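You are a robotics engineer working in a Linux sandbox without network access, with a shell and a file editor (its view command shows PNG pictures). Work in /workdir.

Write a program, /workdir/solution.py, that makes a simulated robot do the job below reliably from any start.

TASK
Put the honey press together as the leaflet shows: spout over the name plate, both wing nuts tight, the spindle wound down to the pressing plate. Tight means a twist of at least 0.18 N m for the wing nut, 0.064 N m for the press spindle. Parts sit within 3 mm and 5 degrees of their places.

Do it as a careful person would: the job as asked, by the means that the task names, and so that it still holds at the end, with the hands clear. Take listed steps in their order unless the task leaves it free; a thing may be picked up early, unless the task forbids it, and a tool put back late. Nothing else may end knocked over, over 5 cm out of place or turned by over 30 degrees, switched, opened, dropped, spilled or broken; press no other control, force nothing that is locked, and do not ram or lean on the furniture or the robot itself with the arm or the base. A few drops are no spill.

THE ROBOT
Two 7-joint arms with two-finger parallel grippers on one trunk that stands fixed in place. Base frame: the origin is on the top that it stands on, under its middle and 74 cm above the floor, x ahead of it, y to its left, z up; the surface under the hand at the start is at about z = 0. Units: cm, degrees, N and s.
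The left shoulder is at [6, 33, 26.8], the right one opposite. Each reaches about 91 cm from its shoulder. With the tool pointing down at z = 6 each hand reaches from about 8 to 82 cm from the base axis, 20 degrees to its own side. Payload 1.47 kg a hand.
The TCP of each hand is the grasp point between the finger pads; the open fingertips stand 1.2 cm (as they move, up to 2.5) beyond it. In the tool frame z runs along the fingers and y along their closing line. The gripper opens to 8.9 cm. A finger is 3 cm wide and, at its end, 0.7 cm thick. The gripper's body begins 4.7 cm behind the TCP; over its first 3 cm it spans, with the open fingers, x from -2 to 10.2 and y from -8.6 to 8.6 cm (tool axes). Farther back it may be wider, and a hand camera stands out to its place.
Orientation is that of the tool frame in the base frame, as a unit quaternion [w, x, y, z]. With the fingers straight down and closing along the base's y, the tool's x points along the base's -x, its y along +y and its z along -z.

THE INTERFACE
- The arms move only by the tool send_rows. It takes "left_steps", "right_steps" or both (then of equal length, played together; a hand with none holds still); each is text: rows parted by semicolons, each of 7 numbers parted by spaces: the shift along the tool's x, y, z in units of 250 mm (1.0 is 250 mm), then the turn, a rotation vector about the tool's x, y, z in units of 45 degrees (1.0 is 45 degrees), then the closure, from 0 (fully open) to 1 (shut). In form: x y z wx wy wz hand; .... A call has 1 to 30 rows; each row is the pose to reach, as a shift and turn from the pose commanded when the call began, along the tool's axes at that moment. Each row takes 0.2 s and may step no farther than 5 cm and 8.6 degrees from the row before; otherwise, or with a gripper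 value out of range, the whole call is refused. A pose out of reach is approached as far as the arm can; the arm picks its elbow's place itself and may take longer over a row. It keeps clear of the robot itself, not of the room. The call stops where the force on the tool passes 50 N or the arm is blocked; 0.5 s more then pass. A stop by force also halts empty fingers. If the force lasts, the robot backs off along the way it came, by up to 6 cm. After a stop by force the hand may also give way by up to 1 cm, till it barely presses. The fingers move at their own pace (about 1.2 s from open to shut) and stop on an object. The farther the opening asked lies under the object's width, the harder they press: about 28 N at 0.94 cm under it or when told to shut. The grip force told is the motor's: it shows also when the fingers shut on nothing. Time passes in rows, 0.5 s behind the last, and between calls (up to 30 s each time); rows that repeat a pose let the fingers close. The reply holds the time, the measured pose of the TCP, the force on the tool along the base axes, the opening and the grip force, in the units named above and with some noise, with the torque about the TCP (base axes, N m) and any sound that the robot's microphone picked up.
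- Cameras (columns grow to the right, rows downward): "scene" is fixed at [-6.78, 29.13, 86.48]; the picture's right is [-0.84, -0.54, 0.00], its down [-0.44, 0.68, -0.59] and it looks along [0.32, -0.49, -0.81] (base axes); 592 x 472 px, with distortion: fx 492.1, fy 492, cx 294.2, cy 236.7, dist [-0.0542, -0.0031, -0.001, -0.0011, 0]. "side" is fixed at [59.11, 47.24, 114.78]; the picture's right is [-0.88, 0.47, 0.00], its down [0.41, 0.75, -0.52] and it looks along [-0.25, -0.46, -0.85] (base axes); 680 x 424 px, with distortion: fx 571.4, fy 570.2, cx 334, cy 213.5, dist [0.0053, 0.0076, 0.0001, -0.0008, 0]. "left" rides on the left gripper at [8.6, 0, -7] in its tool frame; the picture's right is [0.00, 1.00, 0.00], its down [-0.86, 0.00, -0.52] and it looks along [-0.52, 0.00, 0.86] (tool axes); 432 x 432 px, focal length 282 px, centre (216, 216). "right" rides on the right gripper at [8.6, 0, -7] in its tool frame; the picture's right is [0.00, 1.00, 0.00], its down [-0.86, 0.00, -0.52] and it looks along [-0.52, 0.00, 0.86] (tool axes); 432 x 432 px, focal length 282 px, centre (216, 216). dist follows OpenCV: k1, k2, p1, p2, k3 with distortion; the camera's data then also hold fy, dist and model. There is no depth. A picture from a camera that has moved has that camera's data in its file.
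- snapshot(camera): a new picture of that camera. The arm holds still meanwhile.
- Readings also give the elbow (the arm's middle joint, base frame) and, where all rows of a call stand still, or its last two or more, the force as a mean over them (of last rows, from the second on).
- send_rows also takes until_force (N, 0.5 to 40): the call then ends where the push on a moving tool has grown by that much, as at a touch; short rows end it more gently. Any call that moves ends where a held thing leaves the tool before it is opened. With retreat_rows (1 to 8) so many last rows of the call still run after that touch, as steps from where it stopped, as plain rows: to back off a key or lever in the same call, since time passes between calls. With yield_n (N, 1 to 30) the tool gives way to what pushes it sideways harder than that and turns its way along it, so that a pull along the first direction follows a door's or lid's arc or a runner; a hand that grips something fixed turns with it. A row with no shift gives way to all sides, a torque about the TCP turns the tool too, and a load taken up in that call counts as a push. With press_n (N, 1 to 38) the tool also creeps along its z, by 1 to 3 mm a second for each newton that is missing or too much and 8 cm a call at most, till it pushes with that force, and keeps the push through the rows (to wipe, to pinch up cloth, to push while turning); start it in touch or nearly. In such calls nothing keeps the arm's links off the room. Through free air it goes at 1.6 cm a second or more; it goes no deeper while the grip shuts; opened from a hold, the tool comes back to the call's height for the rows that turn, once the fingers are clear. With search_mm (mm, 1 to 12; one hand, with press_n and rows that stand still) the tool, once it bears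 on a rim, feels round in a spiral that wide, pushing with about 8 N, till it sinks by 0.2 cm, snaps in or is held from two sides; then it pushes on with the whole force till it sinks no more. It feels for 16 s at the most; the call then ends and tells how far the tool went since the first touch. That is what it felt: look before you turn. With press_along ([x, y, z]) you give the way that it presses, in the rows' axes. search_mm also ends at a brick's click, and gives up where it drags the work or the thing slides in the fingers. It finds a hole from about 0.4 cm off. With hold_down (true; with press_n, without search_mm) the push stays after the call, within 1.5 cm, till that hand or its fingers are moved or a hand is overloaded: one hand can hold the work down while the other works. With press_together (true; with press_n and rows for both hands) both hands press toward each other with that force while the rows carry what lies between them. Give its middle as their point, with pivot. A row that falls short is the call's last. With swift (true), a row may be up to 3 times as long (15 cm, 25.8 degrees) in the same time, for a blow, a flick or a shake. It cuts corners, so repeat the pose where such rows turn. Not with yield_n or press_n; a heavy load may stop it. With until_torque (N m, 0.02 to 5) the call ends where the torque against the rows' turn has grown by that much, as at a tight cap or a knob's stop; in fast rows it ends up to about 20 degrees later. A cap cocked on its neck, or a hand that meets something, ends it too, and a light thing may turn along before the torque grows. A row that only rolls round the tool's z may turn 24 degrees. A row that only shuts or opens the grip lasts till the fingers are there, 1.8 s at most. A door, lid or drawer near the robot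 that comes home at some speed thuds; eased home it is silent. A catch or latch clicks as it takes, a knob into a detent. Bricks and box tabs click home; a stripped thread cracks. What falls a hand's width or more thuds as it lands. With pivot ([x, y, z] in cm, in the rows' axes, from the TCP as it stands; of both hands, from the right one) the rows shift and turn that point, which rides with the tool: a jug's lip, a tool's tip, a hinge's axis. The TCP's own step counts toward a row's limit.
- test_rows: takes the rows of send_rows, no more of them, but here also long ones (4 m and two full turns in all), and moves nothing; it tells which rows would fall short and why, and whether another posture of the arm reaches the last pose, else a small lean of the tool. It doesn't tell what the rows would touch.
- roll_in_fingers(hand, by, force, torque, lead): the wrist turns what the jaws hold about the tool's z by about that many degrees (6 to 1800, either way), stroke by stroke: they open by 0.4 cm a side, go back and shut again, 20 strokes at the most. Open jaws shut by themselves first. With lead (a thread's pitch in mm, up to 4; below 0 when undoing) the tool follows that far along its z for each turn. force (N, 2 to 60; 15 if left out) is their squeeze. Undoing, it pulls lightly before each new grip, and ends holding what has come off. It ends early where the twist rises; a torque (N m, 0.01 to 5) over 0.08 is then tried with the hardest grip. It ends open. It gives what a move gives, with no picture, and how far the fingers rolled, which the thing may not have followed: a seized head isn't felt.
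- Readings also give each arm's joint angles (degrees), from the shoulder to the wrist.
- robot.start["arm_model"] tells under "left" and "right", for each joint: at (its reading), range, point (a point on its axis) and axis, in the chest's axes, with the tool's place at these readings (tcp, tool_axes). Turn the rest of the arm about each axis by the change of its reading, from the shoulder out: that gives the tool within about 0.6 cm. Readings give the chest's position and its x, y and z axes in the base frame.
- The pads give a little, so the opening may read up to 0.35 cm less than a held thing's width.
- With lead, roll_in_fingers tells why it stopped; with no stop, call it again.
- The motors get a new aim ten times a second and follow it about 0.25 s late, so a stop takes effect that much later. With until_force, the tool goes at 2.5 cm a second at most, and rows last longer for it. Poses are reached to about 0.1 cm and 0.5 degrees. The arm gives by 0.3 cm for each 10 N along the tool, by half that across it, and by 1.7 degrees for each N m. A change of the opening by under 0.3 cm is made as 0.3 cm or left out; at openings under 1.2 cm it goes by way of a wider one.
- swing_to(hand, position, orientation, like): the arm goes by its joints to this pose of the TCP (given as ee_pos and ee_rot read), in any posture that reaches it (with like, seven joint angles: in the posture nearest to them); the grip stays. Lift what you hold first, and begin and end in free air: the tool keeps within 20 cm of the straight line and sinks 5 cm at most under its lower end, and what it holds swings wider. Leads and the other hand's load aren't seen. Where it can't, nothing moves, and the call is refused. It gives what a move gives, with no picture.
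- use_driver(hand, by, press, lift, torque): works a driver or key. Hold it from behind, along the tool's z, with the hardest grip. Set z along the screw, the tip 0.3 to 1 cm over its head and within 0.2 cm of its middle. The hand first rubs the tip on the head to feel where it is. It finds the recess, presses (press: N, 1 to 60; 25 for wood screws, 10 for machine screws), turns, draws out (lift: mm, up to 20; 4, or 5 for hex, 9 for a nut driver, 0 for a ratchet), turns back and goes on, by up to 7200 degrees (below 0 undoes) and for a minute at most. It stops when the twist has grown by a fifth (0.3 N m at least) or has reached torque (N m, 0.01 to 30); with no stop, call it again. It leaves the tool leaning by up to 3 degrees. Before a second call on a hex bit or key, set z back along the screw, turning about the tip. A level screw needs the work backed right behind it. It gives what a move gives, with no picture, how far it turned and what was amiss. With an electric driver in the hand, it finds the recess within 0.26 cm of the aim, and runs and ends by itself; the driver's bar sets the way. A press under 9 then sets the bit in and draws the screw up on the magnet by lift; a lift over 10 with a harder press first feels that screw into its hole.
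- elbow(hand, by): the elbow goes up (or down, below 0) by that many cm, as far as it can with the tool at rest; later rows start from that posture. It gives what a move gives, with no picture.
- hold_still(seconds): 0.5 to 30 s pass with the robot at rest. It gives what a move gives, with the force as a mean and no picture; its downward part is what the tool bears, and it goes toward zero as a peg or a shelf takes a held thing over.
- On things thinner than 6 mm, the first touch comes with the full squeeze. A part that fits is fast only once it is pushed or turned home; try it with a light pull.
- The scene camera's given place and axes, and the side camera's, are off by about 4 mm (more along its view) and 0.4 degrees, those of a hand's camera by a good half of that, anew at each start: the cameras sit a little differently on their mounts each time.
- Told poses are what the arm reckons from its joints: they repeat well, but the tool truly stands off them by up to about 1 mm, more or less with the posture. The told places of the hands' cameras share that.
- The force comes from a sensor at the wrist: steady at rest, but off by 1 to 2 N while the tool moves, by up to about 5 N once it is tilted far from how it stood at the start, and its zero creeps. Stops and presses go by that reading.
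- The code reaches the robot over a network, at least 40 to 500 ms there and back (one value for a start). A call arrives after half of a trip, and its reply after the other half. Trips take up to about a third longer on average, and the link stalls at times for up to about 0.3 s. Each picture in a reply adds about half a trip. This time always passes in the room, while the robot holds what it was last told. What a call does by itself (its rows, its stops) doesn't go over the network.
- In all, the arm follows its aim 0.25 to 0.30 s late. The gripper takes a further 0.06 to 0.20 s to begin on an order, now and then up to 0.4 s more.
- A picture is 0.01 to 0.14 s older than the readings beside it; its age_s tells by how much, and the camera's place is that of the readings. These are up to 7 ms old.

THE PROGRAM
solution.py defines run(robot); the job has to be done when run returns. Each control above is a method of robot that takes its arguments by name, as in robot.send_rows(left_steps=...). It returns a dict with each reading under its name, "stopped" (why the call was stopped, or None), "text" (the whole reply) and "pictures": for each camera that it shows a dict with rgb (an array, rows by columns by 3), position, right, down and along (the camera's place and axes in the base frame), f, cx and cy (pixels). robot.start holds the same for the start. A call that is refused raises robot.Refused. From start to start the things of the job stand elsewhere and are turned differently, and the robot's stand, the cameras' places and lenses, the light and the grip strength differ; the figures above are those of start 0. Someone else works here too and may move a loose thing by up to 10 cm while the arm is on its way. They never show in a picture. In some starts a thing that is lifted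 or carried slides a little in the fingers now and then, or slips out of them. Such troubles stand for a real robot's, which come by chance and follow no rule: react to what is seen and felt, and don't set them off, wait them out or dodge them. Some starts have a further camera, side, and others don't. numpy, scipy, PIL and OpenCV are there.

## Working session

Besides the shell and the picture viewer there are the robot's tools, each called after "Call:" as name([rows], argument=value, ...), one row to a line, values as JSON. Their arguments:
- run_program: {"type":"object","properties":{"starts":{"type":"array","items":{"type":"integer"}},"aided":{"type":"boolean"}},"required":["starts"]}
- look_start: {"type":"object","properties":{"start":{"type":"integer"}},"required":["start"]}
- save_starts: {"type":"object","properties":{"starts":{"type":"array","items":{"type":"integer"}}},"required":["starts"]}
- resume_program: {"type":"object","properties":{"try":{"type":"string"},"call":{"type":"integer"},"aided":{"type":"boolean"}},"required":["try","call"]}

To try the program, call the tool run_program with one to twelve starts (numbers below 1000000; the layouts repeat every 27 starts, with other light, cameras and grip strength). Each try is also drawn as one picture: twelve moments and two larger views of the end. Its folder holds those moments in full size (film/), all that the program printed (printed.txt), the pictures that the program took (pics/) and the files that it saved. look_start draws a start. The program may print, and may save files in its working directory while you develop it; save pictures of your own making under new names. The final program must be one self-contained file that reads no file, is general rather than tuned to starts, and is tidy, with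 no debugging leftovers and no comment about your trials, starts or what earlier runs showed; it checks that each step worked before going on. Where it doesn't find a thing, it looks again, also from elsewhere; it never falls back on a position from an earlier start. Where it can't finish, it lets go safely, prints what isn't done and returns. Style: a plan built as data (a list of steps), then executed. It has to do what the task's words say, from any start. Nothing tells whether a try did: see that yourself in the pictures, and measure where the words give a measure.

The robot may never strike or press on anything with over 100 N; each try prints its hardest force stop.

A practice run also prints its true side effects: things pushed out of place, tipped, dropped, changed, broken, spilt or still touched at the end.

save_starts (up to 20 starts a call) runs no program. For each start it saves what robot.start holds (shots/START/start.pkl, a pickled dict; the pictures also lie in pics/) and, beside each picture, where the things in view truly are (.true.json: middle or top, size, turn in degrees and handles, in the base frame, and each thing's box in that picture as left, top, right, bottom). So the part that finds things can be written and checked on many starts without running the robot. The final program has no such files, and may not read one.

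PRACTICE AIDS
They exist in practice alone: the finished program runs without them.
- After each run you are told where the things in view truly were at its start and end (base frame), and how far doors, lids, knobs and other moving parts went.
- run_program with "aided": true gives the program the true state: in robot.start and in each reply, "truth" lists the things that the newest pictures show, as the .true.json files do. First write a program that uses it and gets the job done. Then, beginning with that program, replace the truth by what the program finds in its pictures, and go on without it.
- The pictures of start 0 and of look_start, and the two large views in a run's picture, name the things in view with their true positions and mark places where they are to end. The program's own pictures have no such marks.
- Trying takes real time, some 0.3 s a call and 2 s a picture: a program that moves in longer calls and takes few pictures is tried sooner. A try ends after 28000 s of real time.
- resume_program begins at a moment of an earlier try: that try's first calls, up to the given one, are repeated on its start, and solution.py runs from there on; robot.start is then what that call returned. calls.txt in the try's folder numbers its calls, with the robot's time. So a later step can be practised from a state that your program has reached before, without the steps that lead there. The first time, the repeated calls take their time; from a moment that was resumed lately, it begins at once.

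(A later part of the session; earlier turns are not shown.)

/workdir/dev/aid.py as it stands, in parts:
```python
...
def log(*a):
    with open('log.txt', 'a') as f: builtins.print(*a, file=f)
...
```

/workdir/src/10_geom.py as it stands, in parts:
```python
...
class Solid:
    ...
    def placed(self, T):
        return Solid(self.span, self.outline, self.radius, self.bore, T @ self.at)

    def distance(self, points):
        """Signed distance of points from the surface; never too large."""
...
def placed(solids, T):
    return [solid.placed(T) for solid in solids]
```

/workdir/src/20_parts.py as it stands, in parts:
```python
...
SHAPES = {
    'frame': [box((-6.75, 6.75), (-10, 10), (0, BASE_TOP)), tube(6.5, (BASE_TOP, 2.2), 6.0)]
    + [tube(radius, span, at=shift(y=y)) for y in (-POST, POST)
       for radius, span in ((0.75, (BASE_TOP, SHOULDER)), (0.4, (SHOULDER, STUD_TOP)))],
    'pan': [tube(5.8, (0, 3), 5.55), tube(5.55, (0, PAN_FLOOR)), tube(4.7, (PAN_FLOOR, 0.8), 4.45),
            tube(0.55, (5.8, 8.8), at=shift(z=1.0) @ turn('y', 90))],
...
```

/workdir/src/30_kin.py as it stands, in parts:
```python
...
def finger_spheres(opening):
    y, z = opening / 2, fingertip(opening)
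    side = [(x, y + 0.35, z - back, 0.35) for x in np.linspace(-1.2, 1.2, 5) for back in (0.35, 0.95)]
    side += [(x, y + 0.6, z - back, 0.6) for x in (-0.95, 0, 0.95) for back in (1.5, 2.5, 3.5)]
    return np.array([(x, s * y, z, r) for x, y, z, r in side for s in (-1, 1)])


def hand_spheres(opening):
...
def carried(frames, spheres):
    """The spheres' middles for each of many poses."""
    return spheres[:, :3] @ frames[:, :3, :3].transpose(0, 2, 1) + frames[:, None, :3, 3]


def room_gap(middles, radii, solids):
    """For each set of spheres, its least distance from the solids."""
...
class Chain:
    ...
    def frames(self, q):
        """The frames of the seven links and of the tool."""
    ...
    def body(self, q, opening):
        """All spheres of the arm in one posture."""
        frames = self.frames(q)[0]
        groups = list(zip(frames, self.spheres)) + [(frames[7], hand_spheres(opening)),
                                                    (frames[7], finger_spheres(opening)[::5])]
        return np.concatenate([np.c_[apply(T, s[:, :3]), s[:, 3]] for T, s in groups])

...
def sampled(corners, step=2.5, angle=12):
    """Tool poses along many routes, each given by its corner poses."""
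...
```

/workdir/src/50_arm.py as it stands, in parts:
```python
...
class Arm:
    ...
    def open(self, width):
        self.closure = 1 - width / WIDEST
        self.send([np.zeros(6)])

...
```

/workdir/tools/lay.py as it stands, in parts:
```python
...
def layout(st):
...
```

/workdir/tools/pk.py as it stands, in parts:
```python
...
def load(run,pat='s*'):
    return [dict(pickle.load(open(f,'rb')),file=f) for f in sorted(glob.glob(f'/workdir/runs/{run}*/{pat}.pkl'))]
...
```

```bash
cd /workdir; cat dev/aid.py dev/aided.py dev/ex9.py dev/ex7.py tools/dv.py tools/lay.py tools/pk.py tools/build.sh tools/mont.py dev/model.py; ls runs/013_start35; cat runs/013_start35/printed.txt | tail -20
```

```text
# ---- development helpers
import pickle, time, re
np.set_printoptions(precision=2, suppress=True, linewidth=170)
import builtins
def log(*a):
    with open('log.txt', 'a') as f: builtins.print(*a, file=f)
class Spy:
    """Logs calls and stores pictures with readings."""
    def __init__(s, robot):
        s._r = robot; s.start = robot.start; s.Refused = robot.Refused; s.n = 0; s.last = dict(robot.start); s.tag = ''; s.quiet = False; s.extra = {}
    def __getattr__(s, fn):
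        def f(**kw):
            r = getattr(s._r, fn)(**kw); s.n += 1
            s.last.update({k: v for k, v in r.items() if k != 'pictures'})
            if fn == 'snapshot':
                pickle.dump({'pic': r['pictures'][kw['camera']], 'tag': s.tag, 'cam': kw['camera'], 'extra': s.extra, 'reply': {k: v for k, v in s.last.items() if k not in ('pictures', 'arm_model')}}, open('s%04d_%s.pkl' % (s.n, s.tag), 'wb'))
                return r
            side = kw.get('hand') or ('left' if 'left_steps' in kw else 'right')
            odd = [l for l in r['text'].split('\n') if l and not re.match(r'(time|left_|right_|chest|stops so far|hardest press|(left|right) joints allow)', l)]
            opts = {k: v for k, v in kw.items() if 'steps' not in k and k not in ('position', 'orientation', 'like', 'hand')}
            if 'time' in r and (not s.quiet or odd or r['stopped']):
                log('  #%d t%.0f %s %s %s p%s F%s T%s w%.2f g%.0f' % (s.n, r['time'], fn, side[0], opts or '', r[side + '_ee_pos'], r[side + '_force'], r[side + '_ft_torque'], r[side + '_gripper_width'], r[side + '_grasp_force']),
                      ('dq %.1f' % np.abs(np.array(kw['like']) - r[side + '_joint angles']).max()) if 'like' in kw else '', ('STOP ' + str(r['stopped'])[:75]) if r['stopped'] else '', ' | '.join(l for l in odd if l != r['stopped']))
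            return r
        return f
NAMES = {'drip pan': 'pan', 'comb basket': 'basket', 'pressing plate': 'plate', 'cross bar': 'bar', 'wing nut': 'nut', 'press spindle': 'spindle', 'spindle rest': 'rest', 'honey press frame': 'frame', 'honey press leaflet': 'leaflet'}
def true_pose(t):
    k = NAMES[t['name']]; c = t['centre']; yaw = t['yaw']
    if k == 'frame': return standing(c[0], c[1], 0, yaw + 90)
    if k == 'leaflet': return standing(c[0], c[1], 0, yaw + 90) @ shift(-9.65)
    if k == 'pan': return standing(c[0], c[1], c[2] - 1.5, yaw - 90) @ shift(-1.5)
    return standing(*c, yaw) @ turn('x', t['tilt']) @ shift(z=-t['size'][2] / 2)
def true_world(things):
    W = {}
    for t in things:
        if t['name'] in NAMES: W.setdefault(NAMES[t['name']], []).append(true_pose(t))
    return W

# ---- aided work
class Aided:
    def __init__(s, robot):
        s.r = Spy(robot); s.b = Bench(); s.m = Mover(s.r, s.b); s.R, s.L = s.m.arms
        s.update(robot.start.get('truth') or [])
        if 'frame' not in s.b.poses or len(s.b.poses) < 10: s.refresh()
        F = s.b.poses['frame']; x, y = F[:2, 3]
        s.b.walls = [box((-60, 200), (y - 60, y - 37.5), (0, 200)), box((x + 39, x + 60), (-200, 200), (0, 200))]
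        s.b.clutter = [box((x - 12, x + 40), (y + 43, y + 90), (0, 12))]
    def update(s, things):
        s.raw = getattr(s, 'raw', {})
        for t in things:
            if t['name'] not in NAMES: continue
            k = NAMES[t['name']]; T = true_pose(t)
            if k == 'nut':
                known = [n for n in s.b.poses if n.startswith('nut')]
                d = {n: np.linalg.norm(s.b.poses[n][:3, 3] - T[:3, 3]) for n in known}
                held = [a.held for a in s.m.arms if a.held in known]
                for a in s.m.arms:
                    if a.held in known: d[a.held] = np.linalg.norm((a.tool @ a.load)[:3, 3] - T[:3, 3])
                k = min(d, key=d.get) if d and (min(d.values()) < 2 or len(known) == 2) else 'nut %d' % (len(known) + 1)
            s.b.poses[k] = T; s.raw[k] = t
    def refresh(s, cams=('scene', 'right', 'left'), tag=''):
        s.r.tag = tag
        for c in cams:
            s.update(s.r.snapshot(camera=c).get('truth') or [])
    def show(s, *names):
        for n in names: t = s.raw[n]; log('   TRUTH', n, t['centre'], 'yaw', t['yaw'], 'tilt', t['tilt'])
    def take(s, arm, name, grips, ends=None, lift=CARRY):
        T = s.b.poses[name]; g0 = grips[0]; op = (g0.opening, g0.width)
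        t0 = time.time()
        if ends is not None:
            ok = []
            routes = [Route([shift(z=CARRY - E[2, 3]) @ E @ g.at, E @ g.at], g.cost, g) for g in grips for E in ends]
            room = s.m.room(arm, op, [name]); gap = room.hand_gap(sampled([r.corners for r in routes]).reshape(-1, 4, 4)).reshape(len(routes), -1).min(1)
            good = {id(r.grip) for r, g in zip(routes, gap) if g > 0.2}
            grips = [g for g in grips if id(g) in good]
        up = lift - min(T[2, 3], 1)
        routes = [Route([shift(z=7) @ T @ g.at, T @ g.at, shift(z=up) @ T @ g.at], g.cost, g) for g in grips]
        arm.open(g0.opening)
        route = s.m.go(arm, routes, op, [name]); g = route.grip
        log('take', name, len(grips), 'cost %.2f' % route.cost, route.straight, route.posture, 'plan+go %.1fs' % (time.time() - t0))
        s.refresh([arm.side], 'pre_' + kind_of(name)); s.show(name)
        arm.move(s.b.poses[name] @ g.at if lean(T) > 30 or kind_of(name) in ('pan', 'bar', 'nut') else route.corners[1], step=1.2)
        arm.open(0); arm.rest()
        log('  gripped', arm.opening, 'expected', g.width)
        arm.held, arm.load = name, inverse(arm.tool) @ s.b.poses[name]
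        arm.move(route.corners[2], step=1.5)
        arm.rest()
        s.refresh([arm.side], 'held_' + kind_of(name)); s.show(name)
        log('  load shift', difference(arm.tool @ arm.load, s.b.poses[name]))
        return g
    def seat(s, arm, ends, first, opening, slow=0.15):
        name = arm.held; at = inverse(arm.load)
        route = s.m.go(arm, [Route([shift(z=CARRY - E[2, 3]) @ E @ at, E @ at], 0, E) for E in ends], (arm.opening, opening))
        log('seat', name, 'cost %.2f' % route.cost, route.straight, route.posture)
        E = route.grip
        arm.move(shift(z=first + 1.0) @ E @ at, step=1.5, exact=True)
        s.refresh([arm.side], 'over_' + kind_of(name)); s.show(name); log('  aim', E[:3, 3], heading(E))
        arm.glide(shift(z=-0.4) @ E @ at, step=slow, until_force=4); arm.rest()
        log('  left over', (arm.tool @ arm.load)[:3, 3] - E[:3, 3])
        return E
    def release(s, arm, opening, up=8):
        name = arm.held; s.b.poses[name] = arm.tool @ arm.load
        arm.open(opening); arm.held = None
        arm.move(shift(z=up) @ arm.tool, step=1.5)
        s.refresh([arm.side], 'put_' + kind_of(name)); s.show(name)

def run(robot):
    s = Aided(robot); R, L, P = s.R, s.L, s.b.poses; m = s.m
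    s.r.quiet = True
    L.move(shift(z=max(0, 36 - L.tool[2, 3])) @ L.tool)
    m.park(L); s.refresh(('scene',))
    F = P['frame']; fx, fy = F[:2, 3]; wall = fy - 37.5
    def look(tag, *a, **k):
        s.r.tag = tag; t = time.time()
        try: v = m.look(R, *a, **k); s.update(s.r.last.get('truth') or []); log(tag, R.tool[:3, 3], R.joints.round(), '%.1fs' % (time.time() - t))
        except Setback as e: log(tag, 'FAILED', e)
    near = lambda a: {a: 0, a + 30: 1, a - 30: 1, a + 60: 2.5, a - 60: 2.5}
    far, down = {52: 0, 46: 1}, {24: 0, 12: 0.7}
    for k, (p, a) in enumerate([((33, -20), 180), ((33, 15), 180), ((33, fy + 38), 90), ((30, -10), 0), ((30, wall + 17), 0), ((33, wall + 19), 180)]):
        look('survey%d' % k, (*p, 0), far, down, near(a))
    for k, a in enumerate((180, 90, 0, -90)):
        look('calib%d' % k, (fx, fy, 4), {30: 0, 35: 1}, {0: 0, 10: 1}, near(a))
    for name in ('pan', 'basket', 'plate', 'bar', 'nut 1', 'nut 2', 'spindle'):
        if name not in P: log('missing', name); continue
        k = kind_of(name); c = np.array(s.raw[name]['centre'], float)
        spots = c + np.array([[0, 0, .5], [1.5, 0, .5], [-1.5, 0, .5], [0, 1.5, .5], [0, -1.5, .5]])
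        d0 = {'nut': 18, 'bar': 26, 'pan': 24}.get(k, 22)
        dist = {d0: 0, d0 + 5: 1, d0 + 11: 2}
        look('close_' + k, c, dist, {0: 0, 15: 0.7}, {a: 0 for a in range(0, 360, 45)}, spots, [name])
        a0 = heading(R.tool)
        look('close_' + k, c, dist, {0: 0, 15: 0.7}, {a0 + a: (180 - abs(a)) / 90 for a in (180, 135, -135, 90, -90)}, spots, [name])
    log('CALLS', s.r.n)

def roll(arm, angle, step=20, **o):
    n = math.ceil(abs(angle) / step)
    return arm.send([np.r_[0, 0, 0, 0, 0, angle * k / n] for k in range(1, n + 1)], **o)
def lying_grips(tilts):
    G = []
    for az in (0, 180):
        for t in tilts:
            G.append(Grip(turn('x', -90) @ pinch((0, -1.9, 0), az, t, 0.7, 4.0), 4.0, 5.4, abs(t) / 20))
    return G
def profile(R, stop, n=14, d=3):
    h0 = heading(R.tool)
    for k in range(n):
        r = roll(R, d); a = R.reading('ft_torque')[2]; R.rest(0.5); print('   turned %.1f' % wrap(h0 - heading(R.tool)), a, R.reading('ft_torque')[2], R.reading('force'), R.opening)
        if abs(R.reading('ft_torque')[2]) > stop: break
def run(robot):
    patch(robot)
    s = Aided(robot); R, L, P = s.R, s.L, s.b.poses
    s.refresh(('scene', 'right'))
    P['nut 2'] = standing(33, -18.3, 15.1, -61); P['nut 1'] = standing(31.7, 8.8, .9, 45) @ turn('x', 90) @ shift(z=-1.1)
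    F = P['frame']
    R.move(shift(z=-0.3) @ R.tool)
    for k in range(4):
        R.open(6.2); roll(R, -180); R.open(0)
        T0 = R.tool; r = roll(R, 180, step=10, press_n=2, until_torque=0.06)
        print('stroke', k, difference(T0, R.tool), 'j7', R.joints[6]); s.refresh(['right'], 'turned'); s.show('spindle')
        if r['stopped']: break
    s.r.quiet = True
    R.rest(); print('after', R.reading('ft_torque'))
    profile(R, 0.25); s.refresh(['right'], 'turned'); s.show('spindle', 'plate', 'bar')
    s.r.quiet = False
    R.open(6.6); R.move(shift(z=6) @ R.tool)
    # nut 2
    R.open(5.2)
    N = P['nut 2'] = standing(33, -18.3, 15.1, -61)
    at = [pinch((0, 0, 1.9), a, 0, 1.0, 4.0) for a in (0, 180)]
    route = s.m.go(R, [Route([shift(z=8) @ N @ a, N @ a, N @ a @ turn('z', 60), N @ a @ turn('z', 120)]) for a in at], (4, 5.2), ['nut 2', 'spindle'])
    R.move(route.corners[1], step=1); R.open(0); R.rest()
    r = roll(R, 120, step=5, until_torque=0.15); print(difference(route.corners[1], R.tool))
    s.r.quiet = True
    R.rest(); print('after', R.reading('ft_torque'))
    profile(R, 0.5); s.refresh(['right'], 'turned'); s.show('nut 2', 'bar', 'frame')
    s.r.quiet = False
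    R.open(5.2); R.move(shift(z=10) @ R.tool)
    # stand nut 1 up
    grips = [g for g in lying_grips([0]) if (inverse(g.at)[:3, 2] @ [1, 0, 0]) > 0.5]
    g = s.take(R, 'nut 1', grips, lift=8)
    at = inverse(R.load)
    ends = [standing(30, 12, 0, a) @ turn('x', t) for a in range(0, 360, 20) for t in (25, -25)]
    ends = [shift(z=0.9 * math.sin(math.radians(25))) @ E for E in ends]
    route = s.m.go(R, [Route([shift(z=5) @ E @ at, shift(z=0.1) @ E @ at], 0, E) for E in ends], (4.0, 5.4))
    print('tilt', 180 - lean(route.corners[0]), route.posture, route.cost)
    R.move(shift(z=0.6) @ route.corners[1], step=1); s.refresh(['right'], 'over'); s.show('nut 1')
    R.glide(shift(z=-0.5) @ route.corners[1], step=0.08, until_force=2); R.rest()
    s.refresh(['right'], 'down'); s.show('nut 1')
    R.open(5.4); R.held = None; R.rest()
    s.refresh(['right'], 'open'); s.show('nut 1')
    R.move(shift(z=6) @ R.tool, step=1)
    s.refresh(['right'], 'up'); s.show('nut 1')
    print('CALLS', s.r.n)
import glob,json,sys,os
os.chdir('/workdir'); sys.path.insert(0,'/workdir/tools')
exec(''.join(open(f).read() for f in sorted(glob.glob('/workdir/src/*.py')))+open('/workdir/dev/aid.py').read())
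from pk import load,bgr
from mont import mont
class FakeArm:
    def __init__(s,side): s.side=side; s.mount=np.zeros(6); s.opening=8.88
def views(run,pat='s*'):
    arms={n:FakeArm(n) for n in('left','right')}; V=[]
    for d in load(run,pat):
        if d['cam'] in arms:
            a=arms[d['cam']]; a.opening=d['reply'].get(d['cam']+'_gripper_width',8.88)
            v=View(d['pic'],a); v.tag=d['tag']; v.d=d; v.n=int(os.path.basename(d['file'])[1:].split('_')[0]); V.append(v)
    return V
def overlay(v,items,size=600,pad=12,crop=True):
    px=[v.outline(s,inverse(v.camera)@T,step=3)[1] for s,T in items]
    A=np.concatenate(px) if px else []
    if crop and len(A): c=(A.min(0)+A.max(0))/2; h=(A.max(0)-A.min(0)).max()/2+pad
    else: c=v.middle; h=216
    k=size/(2*h); M=np.array([[k,0,size/2-k*c[0]],[0,k,size/2-k*c[1]]])
    im=cv2.warpAffine(np.uint8(v.rgb[...,::-1]),M,(size,size),flags=cv2.INTER_CUBIC)
    for j,P in enumerate(px):
        for p in P@M[:,:2].T+M[:,2]: cv2.circle(im,(int(p[0]*16),int(p[1]*16)),14,[(255,0,0),(255,0,255),(0,255,0)][j%3],-1,cv2.LINE_AA,4)
    return im
def truth(st):
    th={}
    for f in glob.glob(f'shots/{st}/pics/*.true.json'):
        for t in json.load(open(f))['things']: th[(t['name'],tuple(t['centre']))]=t
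    return list(th.values())
# offline layouts for the planner
exec(open('/workdir/tools/dv.py').read())
import pickle
class NoRobot:
    class Refused(Exception): pass
    def __init__(s,st): s.start=pickle.load(open(f'/workdir/shots/{st}/start.pkl','rb'))
def layout(st):
    b=Bench(); W=true_world(truth(st))
    for k,L in W.items():
        for i,T in enumerate(L): b.poses[k if k!='nut' else f'nut {i+1}']=T
    x,y=b.poses['frame'][:2,3]
    b.walls=[box((-60,200),(y-60,y-37.5),(0,200)),box((x+39,x+60),(-200,200),(0,200))]
    b.clutter=[tube(t['size'][0]/2,(0,t['size'][2]),at=shift(*t['centre'][:2])) for t in truth(st) if t['name'] not in NAMES]
    m=Mover(NoRobot(st),b)
    return b,m
def setq(arm,q):
    T=arm.chain.frames(np.array(q,float))[0,7]; x,y,z,w=Rotation.from_matrix(T[:3,:3]).as_quat()
    arm.readings.update({arm.side+'_joint angles':list(q),arm.side+'_ee_pos':list(T[:3,3]),arm.side+'_ee_rot':[w,x,y,z]})
import pickle,glob,cv2,numpy as np,sys
sys.path.insert(0,'/workdir/tools')
from mont import mont
def load(run,pat='s*'):
    return [dict(pickle.load(open(f,'rb')),file=f) for f in sorted(glob.glob(f'/workdir/runs/{run}*/{pat}.pkl'))]
def bgr(d): return np.ascontiguousarray(np.asarray(d['pic']['rgb'])[...,::-1])
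#!/bin/bash
cd /workdir; cat src/*.py "$@" > solution.py; python3 -c "import ast;ast.parse(open('solution.py').read())" && wc -l solution.py
import sys,cv2,numpy as np
def mont(files,out,cols,size=None,labels=None):
    ims=[cv2.imread(f) if isinstance(f,str) else f for f in files]
    if size is None: size=(max(i.shape[1] for i in ims),max(i.shape[0] for i in ims))
    t=[]
    for k,i in enumerate(ims):
        s=min(size[0]/i.shape[1],size[1]/i.shape[0])
        i=cv2.resize(i,None,fx=s,fy=s,interpolation=cv2.INTER_CUBIC if s>1 else cv2.INTER_AREA)
        c=np.zeros((size[1],size[0],3),np.uint8); c[:min(i.shape[0],size[1]),:min(i.shape[1],size[0])]=i[:size[1],:size[0]]
        if labels: cv2.putText(c,str(labels[k]),(4,16),0,0.55,(0,0,0),3); cv2.putText(c,str(labels[k]),(4,16),0,0.55,(0,255,255),1)
        t.append(c)
    while len(t)%cols: t.append(np.zeros_like(t[0]))
    cv2.imwrite(out,np.vstack([np.hstack(t[i:i+cols]) for i in range(0,len(t),cols)]))
if __name__=='__main__':
    out,cols=sys.argv[1],int(sys.argv[2]); fs=sys.argv[3:]
    mont(fs,out,cols,labels=[f.split('/')[-1][:-4] for f in fs])

MODEL = {'left': {'at': [27.71, 3.05, 6.96, 113.56, -0.41, 63.4, -145.16], 'range': [[-175.0, 175.0], [-116.0, 118.0], [-175.0, 175.0], [-3.0, 181.0], [-175.0, 175.0], [-95.0, 178.0], [-175.0, 175.0]], 'point': [[6.0, 33.0, 0.0], [6.0, 33.0, 0.0], [7.38, 32.27, 29.26], [11.69, 29.29, 28.98], [39.71, 9.85, 20.58], [39.71, 9.85, 20.58], [45.94, 5.51, 10.89]], 'axis': [[0.0, 0.0, -1.0], [0.465, 0.8853, 0.0], [-0.0471, 0.0248, -0.9986], [0.5687, 0.8225, -0.0065], [-0.7339, 0.511, 0.4476], [0.5714, 0.8207, -0.0001], [-0.0001, 0.0001, 1.0]], 'slides': [False, False, False, False, False, False, False], 'tcp': [45.95, 5.51, -4.09], 'tool_axes': [[-1.0, 0.0, -0.0001], [0.0, 1.0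, -0.0001], [0.0001, -0.0001, -1.0]]}, 'right': {'at': [-57.05, -28.28, 44.74, 120.45, 19.78, 80.82, 160.94], 'range': [[-175.0, 175.0], [-116.0, 118.0], [-175.0, 175.0], [-3.0, 181.0], [-175.0, 175.0], [-95.0, 178.0], [-175.0, 175.0]], 'point': [[6.0, -33.0, 0.0], [6.0, -33.0, 0.0], [-1.55, -21.35, 25.81], [3.34, -22.1, 27.57], [37.23, -31.1, 29.43], [37.23, -31.1, 29.43], [44.44, -33.6, 19.76]], 'axis': [[0.0, 0.0, 1.0], [0.8392, 0.5439, 0.0], [-0.2576, 0.3975, 0.8807], [0.259, 0.9065, -0.3334], [0.9331, -0.324, -0.1562], [0.3282, 0.9446, 0.0009], [0.0035, -0.0003, -1.0]], 'slides': [False, False, False, False, False, False, False], 'tcp': [44.5, -33.6, 4.78], 'tool_axes': [[-1.0, 0.0018, -0.0035], [0.0018, 1.0, -0.0003], [0.0035, -0.0003, -1.0]]}}

def patch(robot):
    print('START KEYS', [k for k in robot.start if not k.startswith(('left','right'))])
    robot.start.setdefault('arm_model', MODEL); robot.start.setdefault('chest position', [0, 0, 26.8])
    if 'right_ee_pos' not in robot.start: robot.start.update({k: v for k, v in robot.hold_still(seconds=0.5).items() if k != 'pictures'})
calls.txt
film
film.png
log.txt
pics
printed.txt
s0003_.pkl
s0006_survey0.pkl
s0009_survey1.pkl
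s0012_survey2.pkl
s0016_survey3.pkl
s0019_survey4.pkl
s0022_survey5.pkl
s0025_calib0.pkl
s0028_calib1.pkl
s0031_calib2.pkl
s0034_calib3.pkl
s0037_close_pan.pkl
s0040_close_pan.pkl
s0043_close_basket.pkl
s0046_close_basket.pkl
s0049_close_plate.pkl
s0052_close_plate.pkl
s0055_close_bar.pkl
s0058_close_bar.pkl
s0061_close_nut.pkl
s0064_close_nut.pkl
s0069_close_nut.pkl
s0073_close_nut.pkl
s0076_close_spindle.pkl
s0079_close_spindle.pkl
solution.py
```

```bash
cd /workdir; cat runs/013_start35/log.txt | head -50; cat runs/013_start35/calls.txt | head -100
```

```text
  #1 t1 send_rows l  p[36.74, 13.6, 36.02] F[-0.1, 0.2, 0.1] T[-0.04, -0.02, 0.0] w8.87 g0   head pan, tilt: [-1.6, 61.5]
  #2 t5 swing_to l  p[39.05, 38.85, 47.78] F[-0.3, -0.2, 0.2] T[0.02, -0.05, 0.01] w8.87 g0 dq 1.6  head pan, tilt: [-1.6, 61.5]
  #4 t7 send_rows r  p[38.0, -20.0, 42.08] F[-0.5, 0.4, 0.3] T[-0.04, -0.07, 0.04] w8.87 g0   head pan, tilt: [-1.6, 61.5]
  #5 t9 hold_still r {'seconds': 0.5} p[38.0, -20.03, 42.08] F[-0.2, 0.1, 0.0] T[-0.02, -0.02, 0.02] w8.87 g0   head pan, tilt: [-1.6, 61.5]
survey0 [ 38.   -20.03  42.08] [  28.   -3.  -10.   87.    7.  119. -161.] 3.5s
  #7 t13 send_rows r  p[29.1, 15.01, 42.19] F[-0.1, -0.2, -0.2] T[0.02, 0.0, 0.0] w8.87 g0   head pan, tilt: [-1.6, 61.5]
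  #8 t15 hold_still r {'seconds': 0.5} p[29.13, 15.01, 42.19] F[0.0, -0.1, -0.1] T[0.01, 0.0, 0.0] w8.87 g0   head pan, tilt: [-1.6, 61.5]
survey1 [29.13 15.01 42.19] [  52.   24.   12.   52.    6.  109. -115.] 6.2s
  #10 t19 send_rows r  p[33.02, 22.55, 42.1] F[0.1, -0.6, -0.7] T[0.15, 0.02, -0.01] w8.87 g0   head pan, tilt: [-1.6, 61.5]
  #11 t20 hold_still r {'seconds': 0.5} p[33.0, 22.56, 42.07] F[0.3, -0.5, -0.6] T[0.11, 0.04, 0.0] w8.87 g0   head pan, tilt: [-1.6, 61.5]
survey2 [33.   22.56 42.07] [ 56.  13.   5.  77.  11.  69. -32.] 5.6s
  #13 t23 swing_to r  p[34.62, 8.75, 49.78] F[0.5, -0.2, -1.1] T[0.1, 0.03, 0.02] w8.87 g0 dq 0.2  head pan, tilt: [-1.6, 61.5]
  #14 t25 swing_to r  p[24.94, -10.03, 42.1] F[0.6, -0.1, -0.3] T[0.0, 0.07, -0.01] w8.87 g0 dq 0.7  head pan, tilt: [-1.6, 61.5]
  #15 t26 hold_still r {'seconds': 0.5} p[24.96, -9.98, 42.13] F[0.5, -0.3, -0.2] T[0.03, 0.05, 0.0] w8.87 g0   head pan, tilt: [-1.6, 61.5]
survey3 [24.96 -9.98 42.13] [  7. -56.  30. 127.  13.  84.  31.] 7.2s
  #17 t29 swing_to r  p[24.98, -31.05, 42.09] F[0.2, 0.2, -0.5] T[-0.03, 0.01, -0.03] w8.87 g0 dq 0.5  head pan, tilt: [-1.6, 61.5]
  #18 t30 hold_still r {'seconds': 0.5} p[25.0, -30.99, 42.09] F[0.4, 0.0, -0.4] T[0.0, 0.04, -0.02] w8.87 g0   head pan, tilt: [-1.6, 61.5]
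survey4 [ 25.   -30.99  42.09] [ -7. -72.   5. 138.   6.  90.  -3.] 4.7s
  #20 t35 swing_to r  p[37.98, -29.04, 42.18] F[0.0, -0.1, 0.0] T[0.01, 0.0, 0.01] w8.87 g0 dq 0.6  head pan, tilt: [-1.6, 61.5]
  #21 t36 hold_still r {'seconds': 0.5} p[38.0, -29.03, 42.14] F[0.0, -0.2, -0.1] T[0.02, 0.01, 0.0] w8.87 g0   head pan, tilt: [-1.6, 61.5]
survey5 [ 38.   -29.03  42.14] [-101.  -46.   61.   87.   28.  133.  142.] 5.9s
  #23 t44 swing_to r  p[29.82, -8.69, 24.44] F[0.2, -0.3, 0.1] T[0.04, 0.03, 0.0] w8.87 g0 dq 2.4  head pan, tilt: [-1.6, 61.5]
  #24 t45 hold_still r {'seconds': 0.5} p[29.83, -8.69, 24.44] F[0.2, -0.3, 0.1] T[0.04, 0.03, 0.0] w8.87 g0   head pan, tilt: [-1.6, 61.5]
calib0 [29.83 -8.69 24.44] [ -10.  -39.   46.  138.   28.   74. -130.] 8.2s
  #26 t49 send_rows r  p[33.1, -6.91, 24.36] F[0.2, -0.2, -0.2] T[0.03, 0.01, 0.0] w8.87 g0   head pan, tilt: [-1.6, 61.5]
  #27 t50 hold_still r {'seconds': 0.5} p[33.08, -6.9, 24.35] F[0.2, -0.2, 0.0] T[0.03, 0.03, 0.0] w8.87 g0   head pan, tilt: [-1.6, 61.5]
calib1 [33.08 -6.9  24.35] [-29. -43.  59. 131.  36.  78. -78.] 4.6s
  #29 t54 send_rows r  p[36.61, -10.49, 24.42] F[0.2, -0.2, 0.0] T[0.03, 0.03, -0.01] w8.87 g0   head pan, tilt: [-1.6, 61.5]
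  #30 t55 hold_still r {'seconds': 0.5} p[36.6, -10.49, 24.41] F[0.4, -0.3, 0.0] T[0.04, 0.05, -0.01] w8.87 g0   head pan, tilt: [-1.6, 61.5]
calib2 [ 36.6  -10.49  24.41] [-49. -57.  62. 128.  48.  89.  -5.] 5.6s
  #32 t59 swing_to r  p[32.98, -14.11, 24.4] F[0.3, -0.1, 0.0] T[0.02, 0.04, -0.01] w8.87 g0 dq 1.7  head pan, tilt: [-1.6, 61.5]
  #33 t60 hold_still r {'seconds': 0.5} p[32.98, -14.1, 24.4] F[0.2, -0.2, -0.1] T[0.03, 0.03, -0.01] w8.87 g0   head pan, tilt: [-1.6, 61.5]
calib3 [ 32.98 -14.1   24.4 ] [-34. -53.  52. 138.  40.  84.  88.] 5.2s
  #35 t64 send_rows r  p[33.92, 15.44, 16.29] F[0.3, -0.4, -0.3] T[0.06, 0.03, -0.01] w8.87 g0   head pan, tilt: [-1.6, 61.5]
  #36 t66 hold_still r {'seconds': 0.5} p[33.94, 15.4, 16.3] F[0.1, -0.3, -0.1] T[0.03, 0.01, 0.0] w8.87 g0   head pan, tilt: [-1.6, 61.5]
close_pan [33.94 15.4  16.3 ] [-64. -47. 105.  98.  47.  74.  76.] 4.8s
  #38 t71 send_rows r  p[33.07, 17.52, 16.49] F[0.3, -0.1, -0.1] T[0.01, 0.04, 0.0] w8.87 g0   head pan, tilt: [-1.6, 61.5]
  #39 t72 hold_still r {'seconds': 0.5} p[33.08, 17.49, 16.47] F[0.2, 0.0, -0.1] T[-0.01, 0.03, -0.01] w8.87 g0   head pan, tilt: [-1.6, 61.5]
close_pan [33.08 17.49 16.47] [-76. -34. 127.  96.  29.  65. -46.] 5.7s
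  #41 t77 send_rows r  p[38.72, -33.51, 17.0] F[0.2, -0.3, 0.0] T[0.02, 0.03, -0.01] w8.87 g0   head pan, tilt: [-1.6, 61.5]
  #42 t79 hold_still r {'seconds': 0.5} p[38.72, -33.47, 16.98] F[0.5, -0.2, -0.2] T[0.03, 0.08, -0.01] w8.87 g0   head pan, tilt: [-1.6, 61.5]
close_basket [ 38.72 -33.47  16.98] [-48. -33.  45. 149.  27.  59.  22.] 6.9s
  #44 t84 send_rows r  p[38.44, -32.81, 17.12] F[0.3, -0.2, -0.1] T[0.03, 0.05, -0.01] w8.87 g0   head pan, tilt: [-1.6, 61.5]
  #45 t85 hold_still r {'seconds': 0.5} p[38.45, -32.81, 17.13] F[0.3, -0.2, -0.2] T[0.03, 0.04, 0.0] w8.87 g0   head pan, tilt: [-1.6, 61.5]
close_basket [ 38.45 -32.81  17.13] [-20. -26.  20. 150.  10.  55. -98.] 5.8s
  #47 t89 send_rows r  p[16.47, -8.45, 15.48] F[0.4, -0.3, -0.3] T[0.04, 0.06, 0.0] w8.87 g0   head pan, tilt: [-1.6, 61.5]
  #48 t90 hold_still r {'seconds': 0.5} p[16.56, -8.43, 15.49] F[0.4, -0.3, -0.4] T[0.04, 0.06, 0.0] w8.87 g0   head pan, tilt: [-1.6, 61.5]
close_plate [16.56 -8.43 15.49] [ 14. -55.  50. 159.  42.  70. -59.] 4.8s
  #50 t95 swing_to r  p[16.89, -9.07, 15.47] F[0.2, -0.2, -0.2] T[0.02, 0.04, 0.0] w8.87 g0 dq 0.9  head pan, tilt: [-1.6, 61.5]
  #51 t96 hold_still r {'seconds': 0.5} p[16.89, -9.06, 15.48] F[0.2, -0.1, -0.2] T[0.01, 0.04, 0.0] w8.87 g0   head pan, tilt: [-1.6, 61.5]
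1 1.0 s send_rows
2 4.8 s swing_to
3 5.2 s snapshot
4 7.3 s send_rows
5 8.8 s hold_still
6 9.1 s snapshot
7 13.3 s send_rows
8 14.7 s hold_still
9 15.1 s snapshot
10 18.7 s send_rows
11 20.1 s hold_still
12 20.5 s snapshot
13 22.9 s swing_to
14 24.9 s swing_to
15 26.3 s hold_still
16 26.7 s snapshot
17 29.0 s swing_to
18 30.4 s hold_still
19 30.8 s snapshot
20 35.2 s swing_to
21 36.5 s hold_still
22 37.0 s snapshot
23 43.9 s swing_to
24 45.4 s hold_still
25 45.8 s snapshot
26 48.6 s send_rows
27 50.0 s hold_still
28 50.4 s snapshot
29 54.0 s send_rows
30 55.4 s hold_still
31 55.7 s snapshot
32 59.1 s swing_to
33 60.5 s hold_still
34 60.9 s snapshot
35 64.3 s send_rows
36 65.7 s hold_still
37 66.1 s snapshot
38 70.7 s send_rows
39 72.1 s hold_still
40 72.5 s snapshot
41 77.3 s send_rows
42 78.7 s hold_still
43 79.0 s snapshot
44 83.7 s send_rows
45 85.1 s hold_still
46 85.6 s snapshot
47 89.1 s send_rows
48 90.5 s hold_still
49 90.9 s snapshot
50 95.1 s swing_to
51 96.5 s hold_still
52 96.9 s snapshot
53 99.3 s send_rows
54 100.7 s hold_still
55 101.1 s snapshot
56 105.7 s send_rows
57 107.0 s hold_still
58 107.5 s snapshot
59 110.5 s send_rows
60 111.9 s hold_still
61 112.4 s snapshot
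62 117.0 s send_rows
63 118.5 s hold_still
64 119.0 s snapshot
65 122.4 s swing_to
66 124.5 s swing_to
67 126.2 s swing_to
68 127.6 s hold_still
69 128.2 s snapshot
70 130.7 s swing_to
71 132.1 s swing_to
72 133.5 s hold_still
73 133.9 s snapshot
74 136.8 s send_rows
75 138.2 s hold_still
76 138.6 s snapshot
77 141.9 s swing_to
78 143.3 s hold_still
79 143.7 s snapshot
```

```bash
cd /workdir; tail -28 runs/013_start35/log.txt | cut -c1-220; cat > tmp/a.py <<'E'
exec(open('/workdir/tools/dv.py').read())
import sys
for run in ['013_start35','013_start37','013_start39']:
    print(run); last={}
    for d in load(run):
        for t in d['reply'].get('truth',[]):
            if t['name']=='wing nut': continue
            k=t['name']; c=(tuple(t['centre']),t['yaw'],t.get('tilt'))
            if k in last and (np.linalg.norm(np.subtract(c[0],last[k][0]))>0.15 or abs(c[1]-last[k][1])>2): print('  ',os.path.basename(d['file']),d['reply']['time'],k,last[k],'->',c)
            last[k]=c
E
python3 tmp/a.py
```

```text
  #53 t99 send_rows r  p[20.12, 2.15, 17.93] F[0.2, -0.3, -0.1] T[0.07, 0.03, 0.0] w8.87 g0   head pan, tilt: [-1.6, 61.5]
  #54 t101 hold_still r {'seconds': 0.5} p[20.12, 2.12, 17.94] F[0.0, -0.3, -0.1] T[0.04, 0.0, 0.0] w8.87 g0   head pan, tilt: [-1.6, 61.5]
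close_bar [20.12  2.12 17.94] [-10. -44.  68. 137.  44.  70. 122.] 3.6s
  #56 t106 send_rows r  p[21.47, 5.52, 17.94] F[0.3, -0.2, -0.1] T[0.03, 0.05, -0.01] w8.87 g0   head pan, tilt: [-1.6, 61.5]
  #57 t107 hold_still r {'seconds': 0.5} p[21.47, 5.5, 17.93] F[0.2, -0.1, -0.1] T[0.02, 0.04, 0.0] w8.87 g0   head pan, tilt: [-1.6, 61.5]
close_bar [21.47  5.5  17.93] [  5. -15.  60. 133.  15.  56.  11.] 4.9s
  #59 t110 send_rows r  p[44.68, 1.56, 10.32] F[0.0, 0.1, 0.0] T[0.0, 0.0, 0.0] w8.87 g0   head pan, tilt: [-1.6, 61.5]
  #60 t112 hold_still r {'seconds': 0.5} p[44.66, 1.51, 10.32] F[0.3, -0.1, -0.2] T[0.01, 0.04, 0.0] w8.87 g0   head pan, tilt: [-1.6, 61.5]
close_nut [44.66  1.51 10.32] [ -2.  26.  47. 115. -25.  50.  14.] 3.9s
  #62 t117 send_rows r  p[46.9, 2.49, 10.39] F[-0.1, -0.1, 0.1] T[0.01, 0.0, -0.01] w8.87 g0   head pan, tilt: [-1.6, 61.5]
  #63 t118 hold_still r {'seconds': 0.5} p[46.9, 2.45, 10.35] F[0.2, -0.2, -0.3] T[0.02, 0.03, 0.0] w8.87 g0   head pan, tilt: [-1.6, 61.5]
close_nut [46.9   2.45 10.35] [ -15.   45.   67.  107.  -47.   62. -109.] 5.1s
  #65 t122 swing_to r  p[60.6, -7.48, 26.5] F[1.1, 0.0, -1.5] T[0.02, -0.08, -0.04] w8.87 g0 dq 3.0  head pan, tilt: [-1.6, 61.5]
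  #66 t124 swing_to r  p[48.33, -27.88, 21.83] F[0.9, 0.2, -0.8] T[-0.02, 0.02, -0.08] w8.87 g0 dq 2.9  head pan, tilt: [-1.6, 61.5]
  #67 t126 swing_to r  p[25.42, -32.48, 10.33] F[0.3, -0.3, 0.2] T[0.04, 0.04, 0.0] w8.87 g0 dq 2.7  head pan, tilt: [-1.6, 61.5]
  #68 t128 hold_still r {'seconds': 0.5} p[25.43, -32.48, 10.33] F[0.2, -0.1, -0.1] T[0.01, 0.04, 0.0] w8.87 g0   head pan, tilt: [-1.6, 61.5]
close_nut [ 25.43 -32.48  10.33] [ -66.  -24.   53.  154. -152.  -44.  -82.] 8.0s
  #70 t131 swing_to r  p[29.8, -33.29, 11.56] F[0.2, -0.3, -0.3] T[0.03, 0.02, 0.0] w8.87 g0 dq 1.3  head pan, tilt: [-1.6, 61.5]
  #71 t132 swing_to r  p[25.4, -34.31, 10.34] F[0.3, -0.2, -0.2] T[0.02, 0.04, 0.0] w8.87 g0 dq 3.2  head pan, tilt: [-1.6, 61.5]
  #72 t134 hold_still r {'seconds': 0.5} p[25.4, -34.31, 10.33] F[0.2, -0.2, -0.2] T[0.03, 0.03, 0.0] w8.87 g0   head pan, tilt: [-1.6, 61.5]
close_nut [ 25.4  -34.31  10.33] [ -89.  -41.   62.  158. -135.  -54.  -19.] 4.4s
  #74 t137 send_rows r  p[44.77, -21.1, 15.13] F[0.5, 0.0, -0.4] T[0.0, 0.08, -0.01] w8.87 g0   head pan, tilt: [-1.6, 61.5]
  #75 t138 hold_still r {'seconds': 0.5} p[44.73, -21.14, 15.14] F[0.2, -0.1, -0.2] T[0.01, 0.03, -0.01] w8.87 g0   head pan, tilt: [-1.6, 61.5]
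close_spindle [ 44.73 -21.14  15.14] [-112.  -45.  102.  107. -133.  -70.  -25.] 3.1s
  #77 t142 swing_to r  p[45.12, -21.45, 15.15] F[0.2, -0.2, -0.2] T[0.01, 0.03, -0.01] w8.87 g0 dq 0.5  head pan, tilt: [-1.6, 61.5]
  #78 t143 hold_still r {'seconds': 0.5} p[45.12, -21.44, 15.18] F[0.1, -0.3, -0.1] T[0.04, 0.02, 0.0] w8.87 g0   head pan, tilt: [-1.6, 61.5]
close_spindle [ 45.12 -21.44  15.18] [-114.  -42.  106.  106. -136.  -68. -113.] 3.8s
CALLS 79
013_start35
   s0043_close_basket.pkl 78.7 press spindle ((45.0, -20.3, 2.1), -97.0, 68) -> ((45.1, -21.1, 2.1), -142.0, 68)
   s0043_close_basket.pkl 78.7 honey press frame ((33.0, -10.5, 8.0), -90.0, 0) -> ((35.5, -16.4, 8.4), -116.0, 3)
   s0043_close_basket.pkl 78.7 spindle rest ((45.0, -12.9, 2.0), -94.0, 0) -> ((46.5, -14.0, 2.0), -100.0, 0)
013_start37
   s0081_close_spindle.pkl 128.1 honey press leaflet ((55.9, -29.2, 13.3), -90.0, 0) -> ((57.5, -28.8, 13.3), -93.0, 0)
013_start39
   s0075_close_nut.pkl 127.2 press spindle ((37.7, 3.1, 1.7), 117.0, 75) -> ((40.4, 5.9, 1.7), 46.0, 75)
   s0079_close_spindle.pkl 133.6 honey press leaflet ((56.0, -16.9, 13.3), -90.0, 0) -> ((56.5, -14.8, 13.3), -88.0, 0)
```

View /workdir/runs/013_start35/film.png

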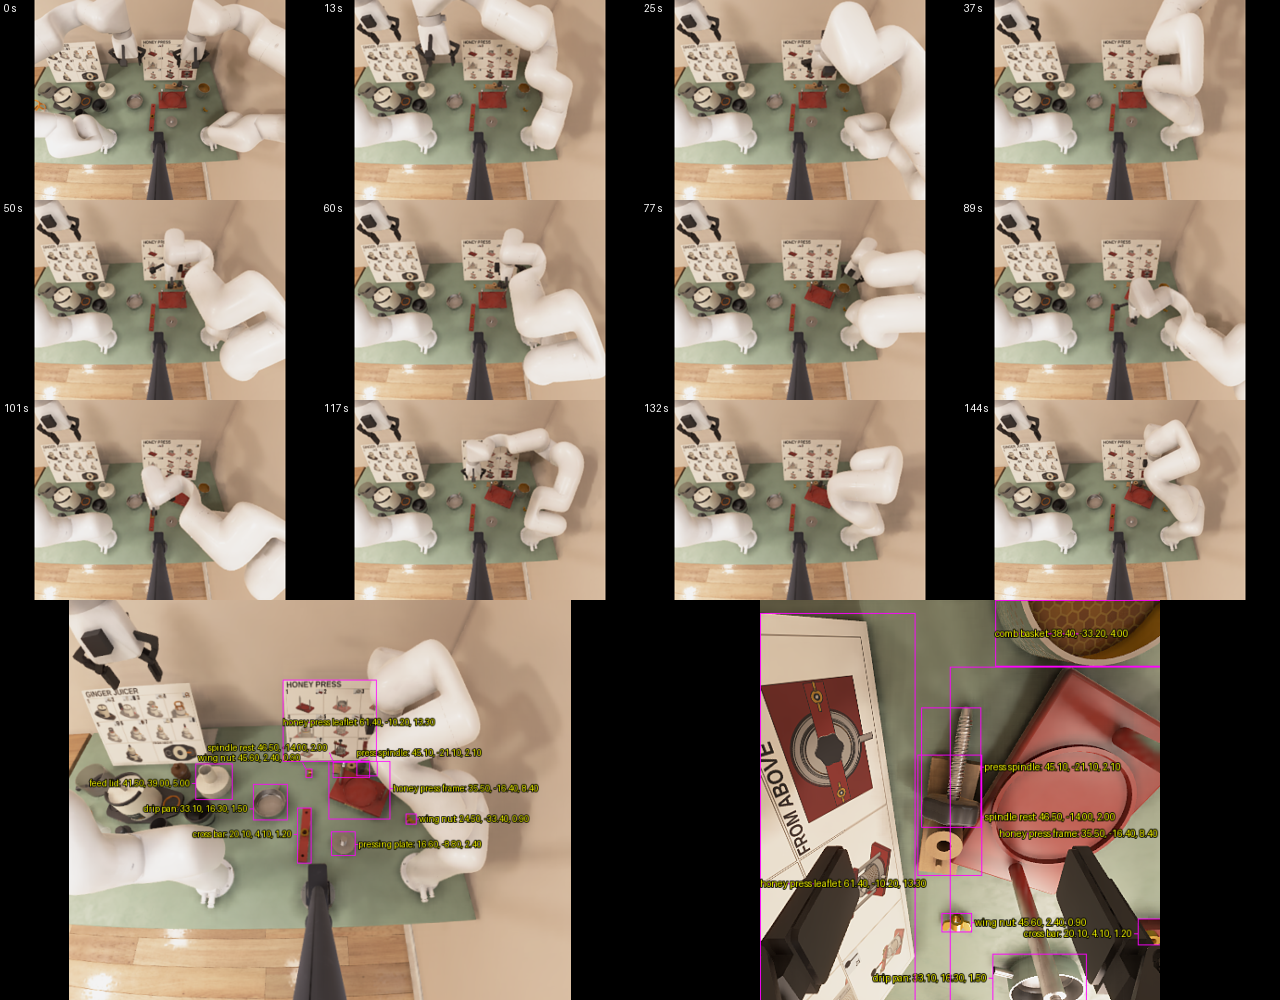

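```bash
cd /workdir; cat > tmp/a.py <<'E'
exec(open('/workdir/tools/lay.py').read())
for run,st,n0,n1,name in [('013_start35',8,40,43,'frame'),('013_start37',10,None,81,'leaflet'),('013_start39',12,None,75,'spindle'),('013_start39',12,None,79,'leaflet')]:
    D=load(run); ns=[int(os.path.basename(d['file'])[1:5]) for d in D]; k=ns.index(n1); a,b=D[k-1],D[k]
    print(run,name,ns[k-1],ns[k]); 
    os.system(f"grep -E '^  #({'|'.join(str(i) for i in range(ns[k-1]-1,ns[k]))}) ' runs/{run}/log.txt | cut -c1-150")
    B,m=layout(st); R=m.arms[0]
    qa=np.array(a['reply']['right_joint angles']); qb=np.array(b['reply']['right_joint angles']); print(qa,qb)
    A,Bb=R.chain.frames([qa,qb])[:,7]
    sol=placed(SHAPES[name],B.poses[name])
    tools=sampled([[A,Bb]],0.3,1)[0]
    sp=np.r_[finger_spheres(8.88),hand_spheres(8.88)]
    g=room_gap(carried(tools,sp),sp[:,3],sol); print('straight hand gap',g.min(),g.argmin(),len(g))
    Q=np.linspace(qa,qb,100); gs=[]
    for q in Q:
        s=R.chain.body(q,8.88); gs.append(min((x.distance(s[:,:3])-s[:,3]).min() for x in sol))
    print('joint line gap',min(gs),np.argmin(gs),gs[0],gs[-1])
E
python3 tmp/a.py
```

```text
  #39 t72 hold_still r {'seconds': 0.5} p[33.08, 17.49, 16.47] F[0.2, 0.0, -0.1] T[-0.01, 0.03, -0.01] w8.87 g0   head pan, tilt: [-1.6, 61.5]
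  #41 t77 send_rows r  p[38.72, -33.51, 17.0] F[0.2, -0.3, 0.0] T[0.02, 0.03, -0.01] w8.87 g0   head pan, tilt: [-1.6, 61.5]
  #42 t79 hold_still r {'seconds': 0.5} p[38.72, -33.47, 16.98] F[0.5, -0.2, -0.2] T[0.03, 0.08, -0.01] w8.87 g0   head pan, tilt: [-1.6, 61.5]
013_start35 frame 40 43
[-76.  -33.6 127.4  96.   28.6  65.1 -46.3] [-48.5 -33.4  45.2 148.8  26.9  59.4  21.7]
straight hand gap -0.5505225353801094 81 172
joint line gap 7.0182368764068706 35 16.384008636044666 12.791673597395953
013_start37 leaflet 77 81
[133.2 -39.5 -91.3 114.9 137.7 -70.5  58.8] [ 61.  -22.7 -42.9 140.9 -18.   57.5  30.4]
straight hand gap 9.329223964561127 180 181
joint line gap 2.089830655630743 25 13.281839365088677 9.329223964561127
013_start39 spindle 69 75
[-115.2  -16.4  102.1  134.6   23.4   44.5  105.5] [ 138.2  -53.4  -34.3  155.8  151.9  -74.3 -145.7]
straight hand gap inf 0 148
joint line gap 29.042412557942612 32 39.80834593842991 32.84382849956254
013_start39 leaflet 75 79
[ 138.2  -53.4  -34.3  155.8  151.9  -74.3 -145.7] [ 92.3  20.6 -47.6 111.9  18.3  55.4 -98.9]
straight hand gap 10.215035780123882 132 133
joint line gap 10.712533725606677 99 35.07774117161971 10.712533725606677
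```

```bash
cd /workdir; grep -E '^  #(7[5-9]|80) |^close_spindle' runs/013_start37/log.txt | cut -c1-130; echo; grep -E '^  #(6[7-9]|7[0-9]) |^close_(spindle|nut)' runs/013_start39/log.txt | cut -c1-130; cat runs/013_start37/printed.txt runs/013_start39/printed.txt | tail; ls runs/013_start37/film | head -20
```

```text
close_spindle [ 40.77 -23.08  18.51] [133. -40. -91. 115. 138. -70.  59.] 3.7s
close_spindle [ 41.44 -23.11  18.45] [ 61. -23. -43. 141. -18.  58.  30.] 5.0s

close_nut [ 46.09 -44.    10.3 ] [-109.  -26.   93.  136.   36.   48.  -87.] 6.0s
close_nut [ 47.89 -42.16  10.32] [-115.  -16.  102.  135.   23.   44.  106.] 7.6s
close_nut [ 11.28 -20.24  20.35] [ 138.  -53.  -34.  156.  152.  -74. -146.] 14.9s
close_nut FAILED the right arm has no room
close_spindle [40.17  6.14 14.84] [ 92.  21. -48. 112.  18.  55. -99.] 4.0s
close_spindle [40.72  5.94 14.74] [109.  34. -70. 111.  37.  62.  23.] 3.2s
00_0s.png
01_11s.png
02_24s.png
03_30s.png
04_43s.png
05_57s.png
06_68s.png
07_83s.png
08_94s.png
09_103s.png
10_117s.png
11_128s.png
```

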